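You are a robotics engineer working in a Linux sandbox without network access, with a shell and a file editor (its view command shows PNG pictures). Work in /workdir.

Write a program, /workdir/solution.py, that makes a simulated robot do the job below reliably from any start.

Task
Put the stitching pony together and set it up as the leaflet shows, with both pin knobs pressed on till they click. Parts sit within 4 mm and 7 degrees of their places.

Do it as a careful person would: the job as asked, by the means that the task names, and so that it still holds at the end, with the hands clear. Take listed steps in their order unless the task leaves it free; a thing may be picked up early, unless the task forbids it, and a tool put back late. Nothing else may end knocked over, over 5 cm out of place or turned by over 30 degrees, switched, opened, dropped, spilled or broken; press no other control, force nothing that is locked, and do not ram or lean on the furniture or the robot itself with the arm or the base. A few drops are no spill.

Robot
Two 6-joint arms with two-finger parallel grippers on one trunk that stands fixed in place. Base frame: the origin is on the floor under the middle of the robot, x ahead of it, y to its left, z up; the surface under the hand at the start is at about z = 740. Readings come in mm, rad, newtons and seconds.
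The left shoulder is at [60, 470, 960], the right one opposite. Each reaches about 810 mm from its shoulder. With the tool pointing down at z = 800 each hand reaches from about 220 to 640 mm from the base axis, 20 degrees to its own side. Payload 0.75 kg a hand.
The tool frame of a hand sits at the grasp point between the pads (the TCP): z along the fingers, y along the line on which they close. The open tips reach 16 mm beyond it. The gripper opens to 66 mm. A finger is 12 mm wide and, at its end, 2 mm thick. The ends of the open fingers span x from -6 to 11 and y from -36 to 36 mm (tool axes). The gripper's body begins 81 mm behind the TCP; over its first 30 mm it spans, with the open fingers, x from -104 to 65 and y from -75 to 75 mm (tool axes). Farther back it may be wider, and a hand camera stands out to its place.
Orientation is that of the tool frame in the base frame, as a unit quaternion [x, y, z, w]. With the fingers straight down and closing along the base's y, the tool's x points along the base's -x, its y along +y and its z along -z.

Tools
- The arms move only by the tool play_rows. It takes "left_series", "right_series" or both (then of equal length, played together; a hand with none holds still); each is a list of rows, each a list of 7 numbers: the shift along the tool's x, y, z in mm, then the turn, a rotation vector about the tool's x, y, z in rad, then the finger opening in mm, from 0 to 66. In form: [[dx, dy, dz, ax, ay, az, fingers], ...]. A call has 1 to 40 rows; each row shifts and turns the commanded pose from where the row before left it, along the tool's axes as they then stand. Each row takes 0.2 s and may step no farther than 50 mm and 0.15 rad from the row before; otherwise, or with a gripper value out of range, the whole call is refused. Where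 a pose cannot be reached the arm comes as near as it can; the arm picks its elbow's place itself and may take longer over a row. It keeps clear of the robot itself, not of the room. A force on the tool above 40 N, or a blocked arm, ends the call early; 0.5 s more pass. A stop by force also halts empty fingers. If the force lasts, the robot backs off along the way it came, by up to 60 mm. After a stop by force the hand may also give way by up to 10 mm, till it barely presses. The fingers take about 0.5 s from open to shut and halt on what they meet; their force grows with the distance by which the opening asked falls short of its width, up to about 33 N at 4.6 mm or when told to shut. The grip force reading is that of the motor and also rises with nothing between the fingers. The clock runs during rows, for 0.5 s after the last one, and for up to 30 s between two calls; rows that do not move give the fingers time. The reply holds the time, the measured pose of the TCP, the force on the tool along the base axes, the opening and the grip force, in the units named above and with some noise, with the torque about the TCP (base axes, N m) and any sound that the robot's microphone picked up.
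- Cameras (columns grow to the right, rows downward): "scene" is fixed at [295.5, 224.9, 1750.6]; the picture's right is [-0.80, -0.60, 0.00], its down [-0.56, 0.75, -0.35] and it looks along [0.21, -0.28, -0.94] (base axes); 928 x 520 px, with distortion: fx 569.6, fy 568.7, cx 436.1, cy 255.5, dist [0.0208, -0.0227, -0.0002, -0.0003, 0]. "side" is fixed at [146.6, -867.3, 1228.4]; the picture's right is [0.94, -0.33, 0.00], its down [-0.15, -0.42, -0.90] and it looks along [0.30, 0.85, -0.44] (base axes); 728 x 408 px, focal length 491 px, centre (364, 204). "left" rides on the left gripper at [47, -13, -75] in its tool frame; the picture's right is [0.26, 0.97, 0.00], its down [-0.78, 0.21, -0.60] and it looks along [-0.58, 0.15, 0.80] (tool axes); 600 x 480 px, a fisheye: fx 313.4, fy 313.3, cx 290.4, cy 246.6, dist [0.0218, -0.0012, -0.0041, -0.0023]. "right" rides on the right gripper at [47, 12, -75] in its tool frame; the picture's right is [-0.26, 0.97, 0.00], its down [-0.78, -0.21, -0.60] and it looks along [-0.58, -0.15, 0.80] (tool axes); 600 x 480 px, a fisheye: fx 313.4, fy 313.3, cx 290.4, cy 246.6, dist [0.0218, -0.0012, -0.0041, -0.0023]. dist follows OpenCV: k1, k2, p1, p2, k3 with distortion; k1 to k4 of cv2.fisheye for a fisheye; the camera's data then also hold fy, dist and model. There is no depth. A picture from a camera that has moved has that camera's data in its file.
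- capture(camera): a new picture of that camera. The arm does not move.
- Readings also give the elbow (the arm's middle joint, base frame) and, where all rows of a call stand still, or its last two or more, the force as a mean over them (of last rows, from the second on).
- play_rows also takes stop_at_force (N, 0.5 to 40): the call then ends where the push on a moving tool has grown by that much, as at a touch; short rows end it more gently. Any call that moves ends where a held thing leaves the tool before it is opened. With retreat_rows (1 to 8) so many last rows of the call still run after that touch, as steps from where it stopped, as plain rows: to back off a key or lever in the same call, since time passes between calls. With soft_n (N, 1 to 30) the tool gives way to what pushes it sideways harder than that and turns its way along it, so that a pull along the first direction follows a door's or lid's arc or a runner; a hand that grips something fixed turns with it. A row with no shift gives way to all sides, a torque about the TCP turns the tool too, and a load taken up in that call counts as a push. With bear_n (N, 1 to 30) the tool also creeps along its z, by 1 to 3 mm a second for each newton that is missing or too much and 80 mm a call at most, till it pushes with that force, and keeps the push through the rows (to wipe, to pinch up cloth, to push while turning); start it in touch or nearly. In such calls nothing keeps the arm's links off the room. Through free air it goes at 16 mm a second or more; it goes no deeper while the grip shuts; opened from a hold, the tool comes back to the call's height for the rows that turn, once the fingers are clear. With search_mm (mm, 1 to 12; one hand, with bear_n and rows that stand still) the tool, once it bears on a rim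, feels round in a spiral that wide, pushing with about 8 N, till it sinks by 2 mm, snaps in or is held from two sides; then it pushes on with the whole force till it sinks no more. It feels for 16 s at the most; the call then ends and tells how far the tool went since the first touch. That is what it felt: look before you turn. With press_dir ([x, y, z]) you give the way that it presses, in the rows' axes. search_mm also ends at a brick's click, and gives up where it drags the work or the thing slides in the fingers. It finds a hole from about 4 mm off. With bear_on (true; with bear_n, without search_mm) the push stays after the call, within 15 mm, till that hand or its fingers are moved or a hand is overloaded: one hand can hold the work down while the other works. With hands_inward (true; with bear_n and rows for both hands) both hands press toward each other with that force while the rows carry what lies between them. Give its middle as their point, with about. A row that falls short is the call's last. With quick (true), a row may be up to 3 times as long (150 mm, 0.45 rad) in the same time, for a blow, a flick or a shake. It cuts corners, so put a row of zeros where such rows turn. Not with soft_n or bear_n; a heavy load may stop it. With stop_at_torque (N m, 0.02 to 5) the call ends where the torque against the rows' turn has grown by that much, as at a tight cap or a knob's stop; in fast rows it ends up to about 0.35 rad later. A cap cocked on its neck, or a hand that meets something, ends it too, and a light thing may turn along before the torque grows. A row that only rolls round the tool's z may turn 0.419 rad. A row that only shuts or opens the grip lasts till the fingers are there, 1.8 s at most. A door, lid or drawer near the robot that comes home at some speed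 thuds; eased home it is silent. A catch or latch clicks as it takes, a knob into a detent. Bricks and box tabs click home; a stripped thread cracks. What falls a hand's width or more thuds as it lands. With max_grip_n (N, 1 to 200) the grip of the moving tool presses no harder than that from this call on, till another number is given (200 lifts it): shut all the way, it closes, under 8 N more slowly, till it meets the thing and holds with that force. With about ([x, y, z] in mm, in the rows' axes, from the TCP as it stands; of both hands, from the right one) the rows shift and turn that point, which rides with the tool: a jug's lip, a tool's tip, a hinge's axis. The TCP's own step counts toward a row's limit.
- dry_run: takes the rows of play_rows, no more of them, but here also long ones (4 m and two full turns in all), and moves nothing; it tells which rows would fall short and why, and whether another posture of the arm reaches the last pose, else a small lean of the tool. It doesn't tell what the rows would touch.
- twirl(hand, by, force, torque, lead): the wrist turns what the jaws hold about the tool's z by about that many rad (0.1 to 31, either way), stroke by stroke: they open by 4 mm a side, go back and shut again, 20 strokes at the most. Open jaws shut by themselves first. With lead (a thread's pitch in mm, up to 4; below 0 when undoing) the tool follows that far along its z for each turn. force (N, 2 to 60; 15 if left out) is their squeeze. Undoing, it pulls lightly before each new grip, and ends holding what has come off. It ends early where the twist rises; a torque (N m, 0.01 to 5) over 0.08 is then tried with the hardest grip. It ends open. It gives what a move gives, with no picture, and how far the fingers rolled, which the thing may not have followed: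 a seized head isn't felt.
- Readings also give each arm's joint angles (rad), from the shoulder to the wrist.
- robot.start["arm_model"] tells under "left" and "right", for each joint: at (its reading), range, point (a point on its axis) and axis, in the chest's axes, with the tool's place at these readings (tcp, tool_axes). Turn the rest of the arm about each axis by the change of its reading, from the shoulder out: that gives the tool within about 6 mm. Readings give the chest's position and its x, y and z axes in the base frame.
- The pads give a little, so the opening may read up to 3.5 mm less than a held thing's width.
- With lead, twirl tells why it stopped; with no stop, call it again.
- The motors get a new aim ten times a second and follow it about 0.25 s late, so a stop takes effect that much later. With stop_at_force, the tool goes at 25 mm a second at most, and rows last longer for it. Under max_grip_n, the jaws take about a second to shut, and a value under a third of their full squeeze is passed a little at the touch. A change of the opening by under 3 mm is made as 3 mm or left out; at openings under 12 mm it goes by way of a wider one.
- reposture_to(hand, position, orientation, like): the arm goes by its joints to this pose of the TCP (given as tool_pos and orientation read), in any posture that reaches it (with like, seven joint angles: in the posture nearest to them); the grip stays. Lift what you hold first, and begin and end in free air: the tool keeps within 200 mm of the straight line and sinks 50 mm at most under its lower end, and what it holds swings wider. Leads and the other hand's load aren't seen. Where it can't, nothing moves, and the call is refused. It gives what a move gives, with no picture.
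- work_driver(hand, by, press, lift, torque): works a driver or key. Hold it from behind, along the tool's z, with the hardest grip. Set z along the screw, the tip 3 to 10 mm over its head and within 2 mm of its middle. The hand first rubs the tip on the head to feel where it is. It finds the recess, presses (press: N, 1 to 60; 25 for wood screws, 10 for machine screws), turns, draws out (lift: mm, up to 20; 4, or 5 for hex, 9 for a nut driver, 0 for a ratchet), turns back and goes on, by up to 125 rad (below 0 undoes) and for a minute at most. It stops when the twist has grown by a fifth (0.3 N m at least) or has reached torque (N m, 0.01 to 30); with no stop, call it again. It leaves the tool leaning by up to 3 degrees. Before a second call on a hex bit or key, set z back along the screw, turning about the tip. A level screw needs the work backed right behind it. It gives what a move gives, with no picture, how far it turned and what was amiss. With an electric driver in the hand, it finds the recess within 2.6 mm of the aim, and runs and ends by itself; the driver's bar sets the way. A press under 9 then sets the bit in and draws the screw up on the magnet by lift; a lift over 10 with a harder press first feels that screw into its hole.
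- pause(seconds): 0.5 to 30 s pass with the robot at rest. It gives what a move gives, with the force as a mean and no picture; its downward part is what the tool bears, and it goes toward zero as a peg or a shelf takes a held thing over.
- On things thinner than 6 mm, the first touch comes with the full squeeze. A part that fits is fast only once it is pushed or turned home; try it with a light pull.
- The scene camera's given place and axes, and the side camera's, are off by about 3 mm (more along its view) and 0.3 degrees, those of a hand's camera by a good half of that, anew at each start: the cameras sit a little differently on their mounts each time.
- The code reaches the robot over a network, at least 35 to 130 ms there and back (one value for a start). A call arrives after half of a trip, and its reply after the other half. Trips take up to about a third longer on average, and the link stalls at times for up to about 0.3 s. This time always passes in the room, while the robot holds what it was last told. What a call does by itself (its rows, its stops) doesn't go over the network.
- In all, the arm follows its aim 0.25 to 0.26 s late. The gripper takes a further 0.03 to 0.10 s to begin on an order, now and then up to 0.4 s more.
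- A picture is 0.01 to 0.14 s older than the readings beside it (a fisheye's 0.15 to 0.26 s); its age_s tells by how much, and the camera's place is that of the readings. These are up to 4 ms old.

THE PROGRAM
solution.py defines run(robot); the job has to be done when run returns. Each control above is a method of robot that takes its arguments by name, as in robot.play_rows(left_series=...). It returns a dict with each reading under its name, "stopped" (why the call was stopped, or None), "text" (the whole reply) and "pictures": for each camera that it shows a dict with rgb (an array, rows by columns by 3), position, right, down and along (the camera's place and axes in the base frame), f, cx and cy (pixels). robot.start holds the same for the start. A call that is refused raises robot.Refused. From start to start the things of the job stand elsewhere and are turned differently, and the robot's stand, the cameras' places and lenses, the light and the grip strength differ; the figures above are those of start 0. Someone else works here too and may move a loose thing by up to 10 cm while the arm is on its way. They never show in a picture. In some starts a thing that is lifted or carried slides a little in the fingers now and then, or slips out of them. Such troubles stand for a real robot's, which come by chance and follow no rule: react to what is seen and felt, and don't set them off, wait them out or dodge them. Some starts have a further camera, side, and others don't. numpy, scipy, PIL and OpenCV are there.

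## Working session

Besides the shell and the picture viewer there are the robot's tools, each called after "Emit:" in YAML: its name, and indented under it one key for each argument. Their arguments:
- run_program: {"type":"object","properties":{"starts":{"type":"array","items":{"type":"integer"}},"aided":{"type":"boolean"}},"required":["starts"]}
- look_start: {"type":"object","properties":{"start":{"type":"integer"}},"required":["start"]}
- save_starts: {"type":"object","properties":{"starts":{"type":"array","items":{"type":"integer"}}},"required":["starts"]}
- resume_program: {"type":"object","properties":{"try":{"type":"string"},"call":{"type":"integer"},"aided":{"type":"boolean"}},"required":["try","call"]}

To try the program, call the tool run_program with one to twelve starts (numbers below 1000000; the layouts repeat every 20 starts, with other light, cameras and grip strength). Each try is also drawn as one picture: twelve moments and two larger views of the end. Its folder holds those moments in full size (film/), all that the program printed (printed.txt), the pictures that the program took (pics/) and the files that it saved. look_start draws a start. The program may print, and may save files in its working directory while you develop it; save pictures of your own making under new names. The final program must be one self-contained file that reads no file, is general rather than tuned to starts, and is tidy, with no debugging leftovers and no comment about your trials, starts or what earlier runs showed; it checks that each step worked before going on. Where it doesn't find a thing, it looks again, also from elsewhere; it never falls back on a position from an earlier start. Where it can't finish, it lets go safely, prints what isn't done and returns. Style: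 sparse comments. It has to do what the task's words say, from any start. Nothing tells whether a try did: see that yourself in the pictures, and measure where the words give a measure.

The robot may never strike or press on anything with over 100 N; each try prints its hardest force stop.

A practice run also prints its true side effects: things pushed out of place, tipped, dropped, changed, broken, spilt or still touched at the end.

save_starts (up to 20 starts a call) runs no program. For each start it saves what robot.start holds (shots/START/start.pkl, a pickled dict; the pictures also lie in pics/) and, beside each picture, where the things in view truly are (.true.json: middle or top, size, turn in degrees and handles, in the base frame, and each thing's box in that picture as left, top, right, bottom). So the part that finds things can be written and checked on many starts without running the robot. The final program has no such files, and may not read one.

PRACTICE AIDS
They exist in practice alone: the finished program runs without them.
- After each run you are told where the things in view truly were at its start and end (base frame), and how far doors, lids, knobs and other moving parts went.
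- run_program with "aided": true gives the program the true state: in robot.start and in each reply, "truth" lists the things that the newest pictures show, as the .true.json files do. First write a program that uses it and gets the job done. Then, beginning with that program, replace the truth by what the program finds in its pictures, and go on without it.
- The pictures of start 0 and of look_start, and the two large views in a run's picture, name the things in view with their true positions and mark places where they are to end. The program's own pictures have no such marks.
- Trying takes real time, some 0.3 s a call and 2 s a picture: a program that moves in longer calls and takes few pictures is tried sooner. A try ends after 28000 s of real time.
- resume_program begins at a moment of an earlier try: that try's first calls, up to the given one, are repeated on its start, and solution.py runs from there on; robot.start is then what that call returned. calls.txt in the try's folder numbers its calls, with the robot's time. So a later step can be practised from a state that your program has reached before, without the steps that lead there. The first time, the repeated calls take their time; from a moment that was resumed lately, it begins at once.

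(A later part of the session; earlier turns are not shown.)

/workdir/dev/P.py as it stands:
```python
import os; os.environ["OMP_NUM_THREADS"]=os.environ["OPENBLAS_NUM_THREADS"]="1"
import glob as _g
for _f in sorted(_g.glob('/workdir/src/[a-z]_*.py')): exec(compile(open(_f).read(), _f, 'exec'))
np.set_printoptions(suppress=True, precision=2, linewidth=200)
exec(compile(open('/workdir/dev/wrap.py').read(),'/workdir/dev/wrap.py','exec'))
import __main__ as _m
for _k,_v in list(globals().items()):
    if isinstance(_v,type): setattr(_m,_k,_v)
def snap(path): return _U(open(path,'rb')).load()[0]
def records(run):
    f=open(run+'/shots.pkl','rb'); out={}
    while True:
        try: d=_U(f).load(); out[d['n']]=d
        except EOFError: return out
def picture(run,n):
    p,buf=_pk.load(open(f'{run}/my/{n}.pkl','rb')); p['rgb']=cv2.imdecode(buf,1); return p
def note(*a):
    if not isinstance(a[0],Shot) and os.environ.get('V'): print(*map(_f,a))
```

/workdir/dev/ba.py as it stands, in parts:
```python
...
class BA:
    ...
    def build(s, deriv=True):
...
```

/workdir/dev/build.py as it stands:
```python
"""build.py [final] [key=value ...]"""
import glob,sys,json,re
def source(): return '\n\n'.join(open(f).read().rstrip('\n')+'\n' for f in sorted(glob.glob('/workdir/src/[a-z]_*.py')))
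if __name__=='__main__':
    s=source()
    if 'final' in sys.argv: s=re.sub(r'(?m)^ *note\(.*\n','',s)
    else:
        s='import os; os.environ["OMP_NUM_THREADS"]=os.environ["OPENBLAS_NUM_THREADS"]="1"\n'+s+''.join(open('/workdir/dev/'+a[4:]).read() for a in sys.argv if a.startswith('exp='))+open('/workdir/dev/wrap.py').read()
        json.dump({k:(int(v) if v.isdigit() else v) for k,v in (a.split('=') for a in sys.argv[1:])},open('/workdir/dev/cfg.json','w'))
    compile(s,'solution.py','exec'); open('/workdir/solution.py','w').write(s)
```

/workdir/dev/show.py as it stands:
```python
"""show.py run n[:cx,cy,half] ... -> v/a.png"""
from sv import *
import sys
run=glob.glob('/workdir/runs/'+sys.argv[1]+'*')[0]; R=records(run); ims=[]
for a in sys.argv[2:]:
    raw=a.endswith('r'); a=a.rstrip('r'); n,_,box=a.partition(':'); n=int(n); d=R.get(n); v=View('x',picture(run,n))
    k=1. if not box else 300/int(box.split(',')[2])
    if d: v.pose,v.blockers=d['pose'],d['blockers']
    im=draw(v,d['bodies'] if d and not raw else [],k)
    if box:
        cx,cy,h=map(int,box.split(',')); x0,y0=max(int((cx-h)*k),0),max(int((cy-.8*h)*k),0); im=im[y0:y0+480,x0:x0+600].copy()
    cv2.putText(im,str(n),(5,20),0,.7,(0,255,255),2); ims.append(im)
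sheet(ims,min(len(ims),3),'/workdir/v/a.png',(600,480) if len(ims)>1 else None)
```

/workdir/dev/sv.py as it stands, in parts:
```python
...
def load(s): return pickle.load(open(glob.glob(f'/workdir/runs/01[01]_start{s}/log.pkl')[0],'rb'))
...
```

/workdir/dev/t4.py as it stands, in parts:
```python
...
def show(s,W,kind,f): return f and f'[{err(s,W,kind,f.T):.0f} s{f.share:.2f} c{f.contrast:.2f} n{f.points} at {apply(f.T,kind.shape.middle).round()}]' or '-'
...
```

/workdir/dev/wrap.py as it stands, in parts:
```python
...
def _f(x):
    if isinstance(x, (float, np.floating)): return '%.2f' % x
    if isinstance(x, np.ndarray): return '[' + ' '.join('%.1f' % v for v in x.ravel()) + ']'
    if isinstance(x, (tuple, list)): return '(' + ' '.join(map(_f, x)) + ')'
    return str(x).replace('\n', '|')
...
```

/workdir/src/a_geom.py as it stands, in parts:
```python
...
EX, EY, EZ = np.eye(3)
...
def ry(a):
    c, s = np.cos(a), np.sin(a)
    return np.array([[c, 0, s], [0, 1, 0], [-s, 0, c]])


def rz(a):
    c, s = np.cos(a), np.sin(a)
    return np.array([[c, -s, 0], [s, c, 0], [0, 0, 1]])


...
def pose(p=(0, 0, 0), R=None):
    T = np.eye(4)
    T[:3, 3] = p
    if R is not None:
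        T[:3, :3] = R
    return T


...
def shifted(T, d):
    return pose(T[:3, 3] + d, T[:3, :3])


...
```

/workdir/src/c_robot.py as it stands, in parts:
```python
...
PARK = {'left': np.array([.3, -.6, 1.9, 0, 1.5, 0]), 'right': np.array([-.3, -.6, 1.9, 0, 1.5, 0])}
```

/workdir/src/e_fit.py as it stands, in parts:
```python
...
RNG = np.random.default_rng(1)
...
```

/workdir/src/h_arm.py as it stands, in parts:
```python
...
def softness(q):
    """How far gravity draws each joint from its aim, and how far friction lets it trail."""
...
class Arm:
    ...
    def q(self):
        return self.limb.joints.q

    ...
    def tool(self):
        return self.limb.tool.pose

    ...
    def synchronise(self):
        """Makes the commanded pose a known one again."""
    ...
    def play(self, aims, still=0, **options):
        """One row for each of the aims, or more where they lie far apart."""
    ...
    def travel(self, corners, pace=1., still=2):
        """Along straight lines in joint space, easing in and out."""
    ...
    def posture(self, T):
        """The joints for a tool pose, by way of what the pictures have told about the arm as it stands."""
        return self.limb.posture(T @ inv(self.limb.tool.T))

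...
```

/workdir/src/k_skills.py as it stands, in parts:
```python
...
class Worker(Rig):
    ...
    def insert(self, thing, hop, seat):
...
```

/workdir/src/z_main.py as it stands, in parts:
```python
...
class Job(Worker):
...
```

View /workdir/v/leaf.png

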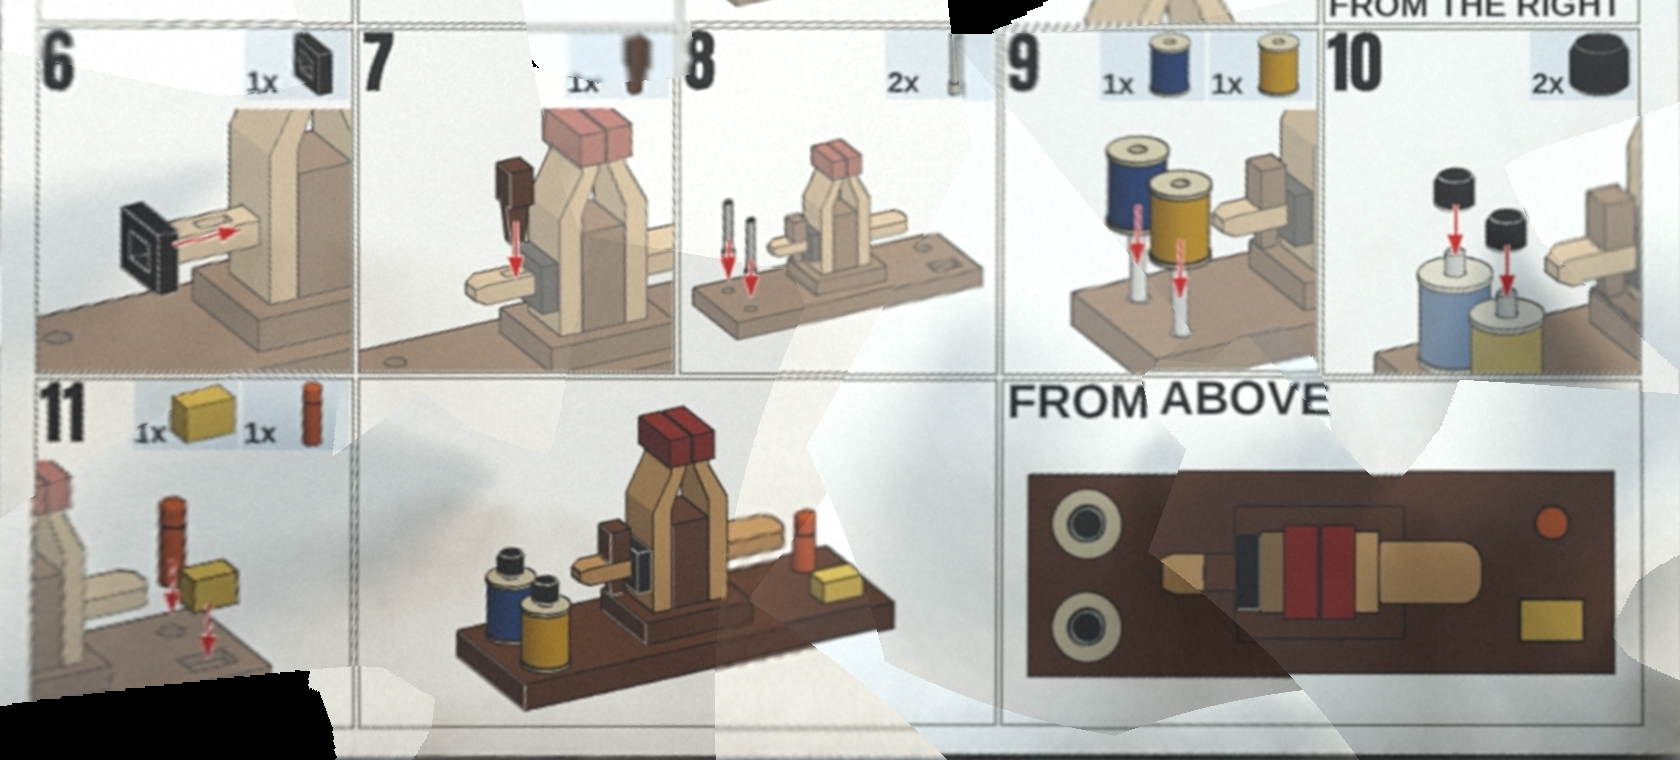

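```bash
cd /workdir
awk -F/ '$1>=46 && $1<=74' runs/016_start8/log.txt | grep -v -E "base|travel" | cut -c1-120; awk -F/ '$1>=141' runs/016_start8/log.txt | grep -v -E "base|travel|CRASH" | cut -c1-120; cd dev; python3 show.py 016_start8 23 25 48
```

```text
47/20     look left spacer (True 0.95 98 1.08) [-0.6 0.3 -0.3 0.5 0.5 -0.1]
49/21     look right spacer (True 0.82 180 2.49) [-0.8 0.0 1.0 -0.1 0.5 -0.1]
49/21   settle 0 [-0.5 -0.1 3.9] 1.34 [-8.9 4.4 -28.0 28.5 27.8 -19.8]
50/21   settle 1 [-1.5 0.4 -3.2] 0.35 [-2.2 2.0 5.5 2.6 -3.1 1.8]
51/21   settle 2 [1.6 -1.4 3.3] 0.74 [1.2 -4.9 0.9 -4.7 -5.7 9.1]
52/21   settle 3 [0.9 -0.8 2.1] 0.47 [1.5 -2.7 -0.0 -5.1 -2.4 6.9]
53/21   settle 4 [0.2 -0.1 0.2] 0.19 [1.1 -0.1 0.4 -3.5 -0.7 4.2]
55/22     look left spacer (True 0.87 98 0.63) [0.1 -0.0 -0.1 -0.0 -0.1 0.0]
56/23     look right spacer (True 0.77 180 1.15) [-0.1 0.0 0.2 0.0 0.0 -0.0]
56/23   doubt [0.3 0.4 0.2 0.3 0.2 0.2]
56/23   settle 0 [0.1 -0.0 4.2] 0.17 [0.9 -3.4 -7.3 -0.8 11.5 -0.2]
57/23   settle 1 [0.9 0.3 -1.1] 0.43 [1.0 4.1 -4.6 1.3 0.8 -7.0]
58/23   settle 2 [-0.7 -0.1 -2.7] 0.50 [-4.2 0.5 6.7 8.3 -8.7 -9.9]
59/23   settle 3 [-0.7 -0.3 -0.6] 0.29 [-2.4 -2.4 6.3 2.9 -5.4 1.8]
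60/23   settle 4 [0.3 0.2 1.3] 0.39 [3.4 -1.0 -0.9 -8.0 3.3 6.7]
61/23   enter 11 [1.5 0.7 1.4] [-0.7 0.6 7.9]
62/23   enter 8 [1.5 0.8 4.4] [-4.6 5.0 6.8]
63/23   enter 4 [2.6 -0.8 8.3] [1.6 -0.9 10.1]
64/23   enter 0 [3.3 -2.1 12.2] [-7.1 8.3 10.8]
65/23   enter -3 [3.6 -2.2 15.2] [-8.5 8.9 13.9]
67/24     look left spacer (True 0.94 98 0.88) [-0.9 -0.2 -0.5 -0.1 1.2 -0.1]
68/25     look right spacer (True 0.73 167 0.64) [0.0 0.0 -0.1 0.1 -0.1 -0.0]
68/25   before release [1.5 3.5 11.5 1.1 0.2 -0.4]
73/26     look left spacer (True 0.89 94 2.40) [-0.0 -1.5 -0.1 1.9 -1.1 -3.1]
74/27     look right spacer (True 0.83 193 2.67) [0.2 2.1 1.6 1.2 -0.4 -0.3]
74/27   seated spacer [0.5 3.6 12.0 4.2 -0.8 -4.0]
74/27 == advance cpu 26.61 t 136.30
74/27 PLAN jaw (left) 5.11 grasp [18.3 0.0 131.9] [-0.8 -0.0 -0.6] 43.80
143/46     look left jaw (True 0.88 280 0.35) [0.2 0.1 0.2 0.1 -0.1 -0.1]
145/46   down [-0.2 2.9 -0.5 0.2 0.5 -0.4]
150/47     look left jaw (False 0.03 316 0.47) [0.0 0.0 0.0 0.0 0.0 0.0]
150/47 == advance cpu 31.01 t 243.30
150/47 PLAN jaw (left) 4.94 grasp [-0.4 -0.0 136.9] [0.4 0.0 -0.9] 43.80
152/48     look left jaw (False 0.20 162 1.63) [0.0 0.0 0.0 0.0 0.0 0.0]
152/48 == end cpu 31.69 t 249.60
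```

View /workdir/v/a.png

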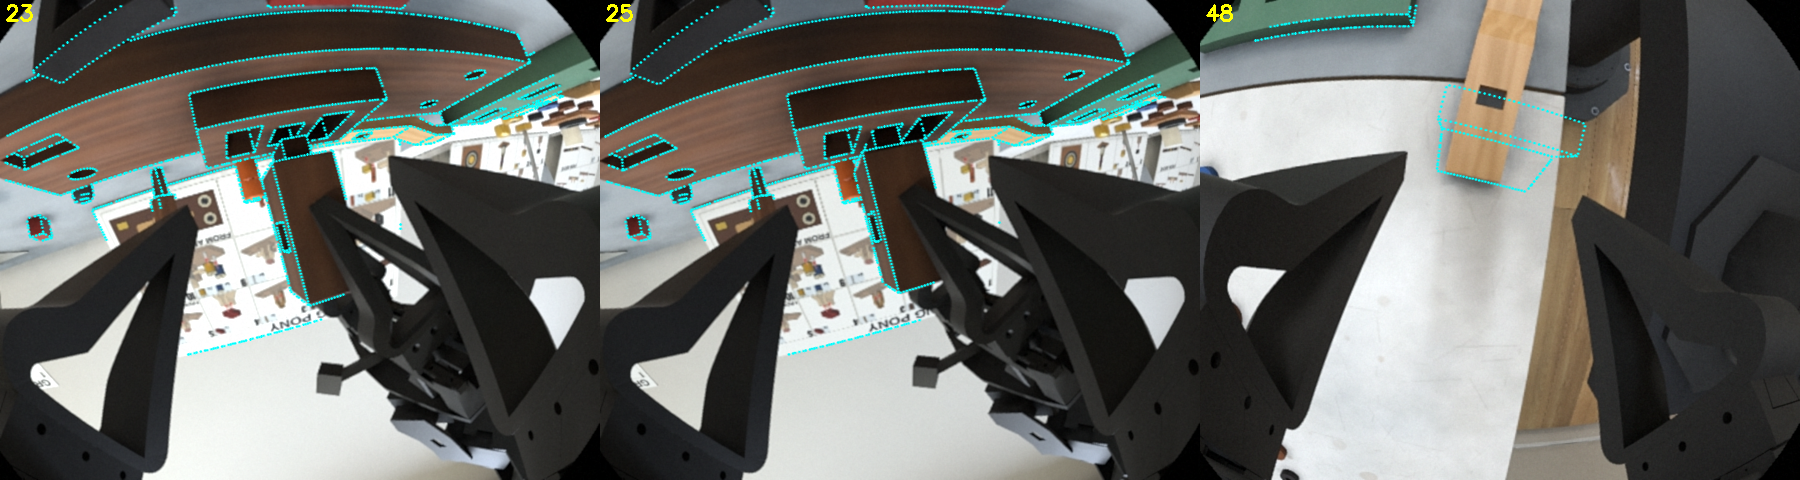

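```bash
cd /workdir && cat > dev/exp_step.py <<'EOF'
def run(robot):
    import pickle
    job = Job(robot); log = []
    for arm in job.arms.values(): arm.synchronise()
    for arm in sorted(job.arms.values(), key=lambda arm: -arm.tool[2, 3]):
        arm.travel([arm.posture(shifted(arm.tool, EZ * max(0, 1010 - arm.tool[2, 3]))), PARK[arm.hand]])
    arm = job.arms['left']
    T = pose((480, 20, 930), rz(-.3) @ ry(np.pi - .5)); q0 = arm.posture(T)
    arm.travel([q0])
    def rec(tag): log.append((tag, arm.aim.copy(), arm.q.copy()))
    for j in range(6):
        e = np.eye(6)[j]
        for size, n in ((.001, 10), (-.04, 1), (-.001, 10)):
            for k in range(n):
                arm.play([arm.aim + e * size]); rec('j%d' % j)
        arm.play([arm.aim + e * .04]); rec('j%d' % j)
    for rows in (1, 2, 4):
        for k in range(16):
            d = (-1) ** k * np.array([.012, .034, .024, .016, .016, .016]) * RNG.uniform(.9, 1.3, 6)
            arm.play(list(np.linspace(arm.aim, arm.aim + d, rows + 1)[1:])); rec('rows%d' % rows)
            if k % 4 == 0: arm.play([], 2); rec('wait')
    pickle.dump(log, open('log.pkl', 'wb'))
EOF
python3 dev/build.py exp=exp_step.py
```

```text
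(no output)
```

Emit:
run_program:
  starts: [8]

```text
start 8: the program ran to its end; ended at 177 s after 197 calls; force stops 0; side effects: none; picture: runs/018_start8/film.png
truly, at the start (base frame, mm): stitching pony base middle [485.0, 5.0, 761.0], turned -90.0 degrees; spacer block middle [317.0, 230.0, 781.0], turned -42.0 degrees; pony jaw middle [609.0, 139.0, 758.0], turned 92.0 degrees; leather jaw cover middle [392.0, 14.0, 751.0], turned -1.0 degrees; pony jaw middle [510.0, 330.0, 758.0], turned -90.0 degrees; leather jaw cover middle [681.0, -269.0, 751.0], turned -110.0 degrees; draw bar middle [297.0, -153.0, 747.0], turned -112.0 degrees; leather washer middle [387.0, -60.0, 757.0], turned 21.0 degrees; wedge middle [634.0, -93.0, 768.0], turned -40.0 degrees; reel pin middle [303.0, 133.0, 785.0], turned -87.0 degrees; thread reel middle [526.0, -251.0, 764.0], turned -174.0 degrees; reel pin middle [306.0, 87.0, 785.0], turned -87.0 degrees; thread reel middle [403.0, -283.0, 764.0], turned -154.0 degrees; needle case middle [584.0, -8.0, 771.0], turned 163.0 degrees; beeswax block middle [529.0, -327.0, 752.0], turned -172.0 degrees; pin knob middle [607.0, -165.0, 749.0], turned 135.0 degrees
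truly, at the end (base frame, mm): stitching pony base middle [485.0, 5.0, 761.0], turned -90.0 degrees; spacer block middle [317.0, 230.0, 781.0], turned -42.0 degrees; pony jaw middle [609.0, 139.0, 758.0], turned 92.0 degrees; leather jaw cover middle [392.0, 14.0, 751.0], turned -1.0 degrees; pony jaw middle [510.0, 330.0, 758.0], turned -90.0 degrees; leather jaw cover middle [681.0, -269.0, 751.0], turned -110.0 degrees; draw bar middle [297.0, -153.0, 747.0], turned -112.0 degrees; leather washer middle [387.0, -60.0, 757.0], turned 21.0 degrees; wedge middle [634.0, -93.0, 768.0], turned -40.0 degrees; reel pin middle [303.0, 133.0, 785.0], turned -87.0 degrees; thread reel middle [526.0, -251.0, 764.0], turned -174.0 degrees; reel pin middle [306.0, 87.0, 785.0], turned -87.0 degrees; thread reel middle [403.0, -283.0, 764.0], turned -154.0 degrees; needle case middle [584.0, -8.0, 771.0], turned 163.0 degrees; beeswax block middle [529.0, -327.0, 752.0], turned -172.0 degrees; pin knob middle [607.0, -165.0, 749.0], turned 135.0 degrees
```

```bash
cd /workdir/dev && cat > /tmp/s.py <<'EOF'
import sys; sys.path.insert(0,'/workdir/dev')
from sv import *
L=pickle.load(open('/workdir/runs/018_start8/log.pkl','rb'))
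tag=np.array([r[0] for r in L]); A=np.array([r[1] for r in L])*1e3; Q=np.array([r[2] for r in L])*1e3
print(A[0]/1e3,_f(softness(A[0]/1e3)[0]*1e3),_f(softness(A[0]/1e3)[1]*1e3))
for j in range(6):
    k=np.flatnonzero(tag=='j%d'%j); print(j,'q',_f(Q[k,j]-A[k[0],j])); print('  others rms step',_f(np.diff(Q[k],axis=0).std(0)))
for r in (1,2,4):
    k=np.flatnonzero(tag=='rows%d'%r); e=(Q-A)[k]
    print(r,'+',_f(e[0::2].mean(0)),_f(e[0::2].std(0)),'-',_f(e[1::2].mean(0)),_f(e[1::2].std(0)))
k=np.flatnonzero(tag=='wait'); print('wait',_f((Q[k]-Q[k-1]).mean(0)),_f((Q[k]-Q[k-1]).std(0)))
EOF
python3 /tmp/s.py
```

```text
Traceback (most recent call last):
  File "/tmp/s.py", line 5, in <module>
    print(A[0]/1e3,_f(softness(A[0]/1e3)[0]*1e3),_f(softness(A[0]/1e3)[1]*1e3))
                   ^^
NameError: name '_f' is not defined. Did you mean: '_P'?
```

```bash
cd /workdir; ls; wc -l src/*.py dev/*.py; ls runs | tail -30
```

```text
dev
pics
runs
shots
solution.py
src
start0
v
   319 src/a_geom.py
   138 src/b_parts.py
    85 src/c_robot.py
   138 src/d_view.py
   189 src/e_fit.py
   279 src/f_world.py
   260 src/g_find.py
   171 src/h_arm.py
   205 src/i_plan.py
    62 src/j_route.py
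   184 src/k_skills.py
    44 src/z_main.py
    18 dev/P.py
    37 dev/armfit.py
    70 dev/ba.py
    10 dev/build.py
    30 dev/col.py
    27 dev/col2.py
    10 dev/col3.py
    34 dev/exp_grasp.py
    16 dev/exp_leaf.py
    22 dev/exp_step.py
    21 dev/f1.py
    23 dev/f2.py
     6 dev/f3.py
    62 dev/fit1.py
    39 dev/fit2.py
    47 dev/fit3.py
    24 dev/fit4.py
    13 dev/fit5.py
    26 dev/fit6.py
    30 dev/fitfinger.py
    25 dev/fric.py
    88 dev/kin.py
    63 dev/par.py
    13 dev/show.py
    44 dev/sv.py
    14 dev/t1.py
    10 dev/t10.py
    16 dev/t11.py
    17 dev/t12.py
    20 dev/t13.py
    19 dev/t14.py
    38 dev/t2.py
     8 dev/t3.py
    17 dev/t4.py
    11 dev/t5.py
    11 dev/t6.py
    12 dev/t7.py
    26 dev/t8.py
    25 dev/t9.py
    63 dev/wrap.py
    34 dev/zoom.py
  3213 total
010_start0
010_start1
010_start2
010_start3
010_start4
010_start5
010_start6
010_start7
010_start8
010_start9
011_start10
011_start11
011_start12
011_start13
011_start14
011_start15
011_start16
011_start17
011_start18
011_start19
012_start21
012_start8
013_start21
013_start8
014_start8
015_start8
016_start28
016_start8
017_start8
018_start8
```

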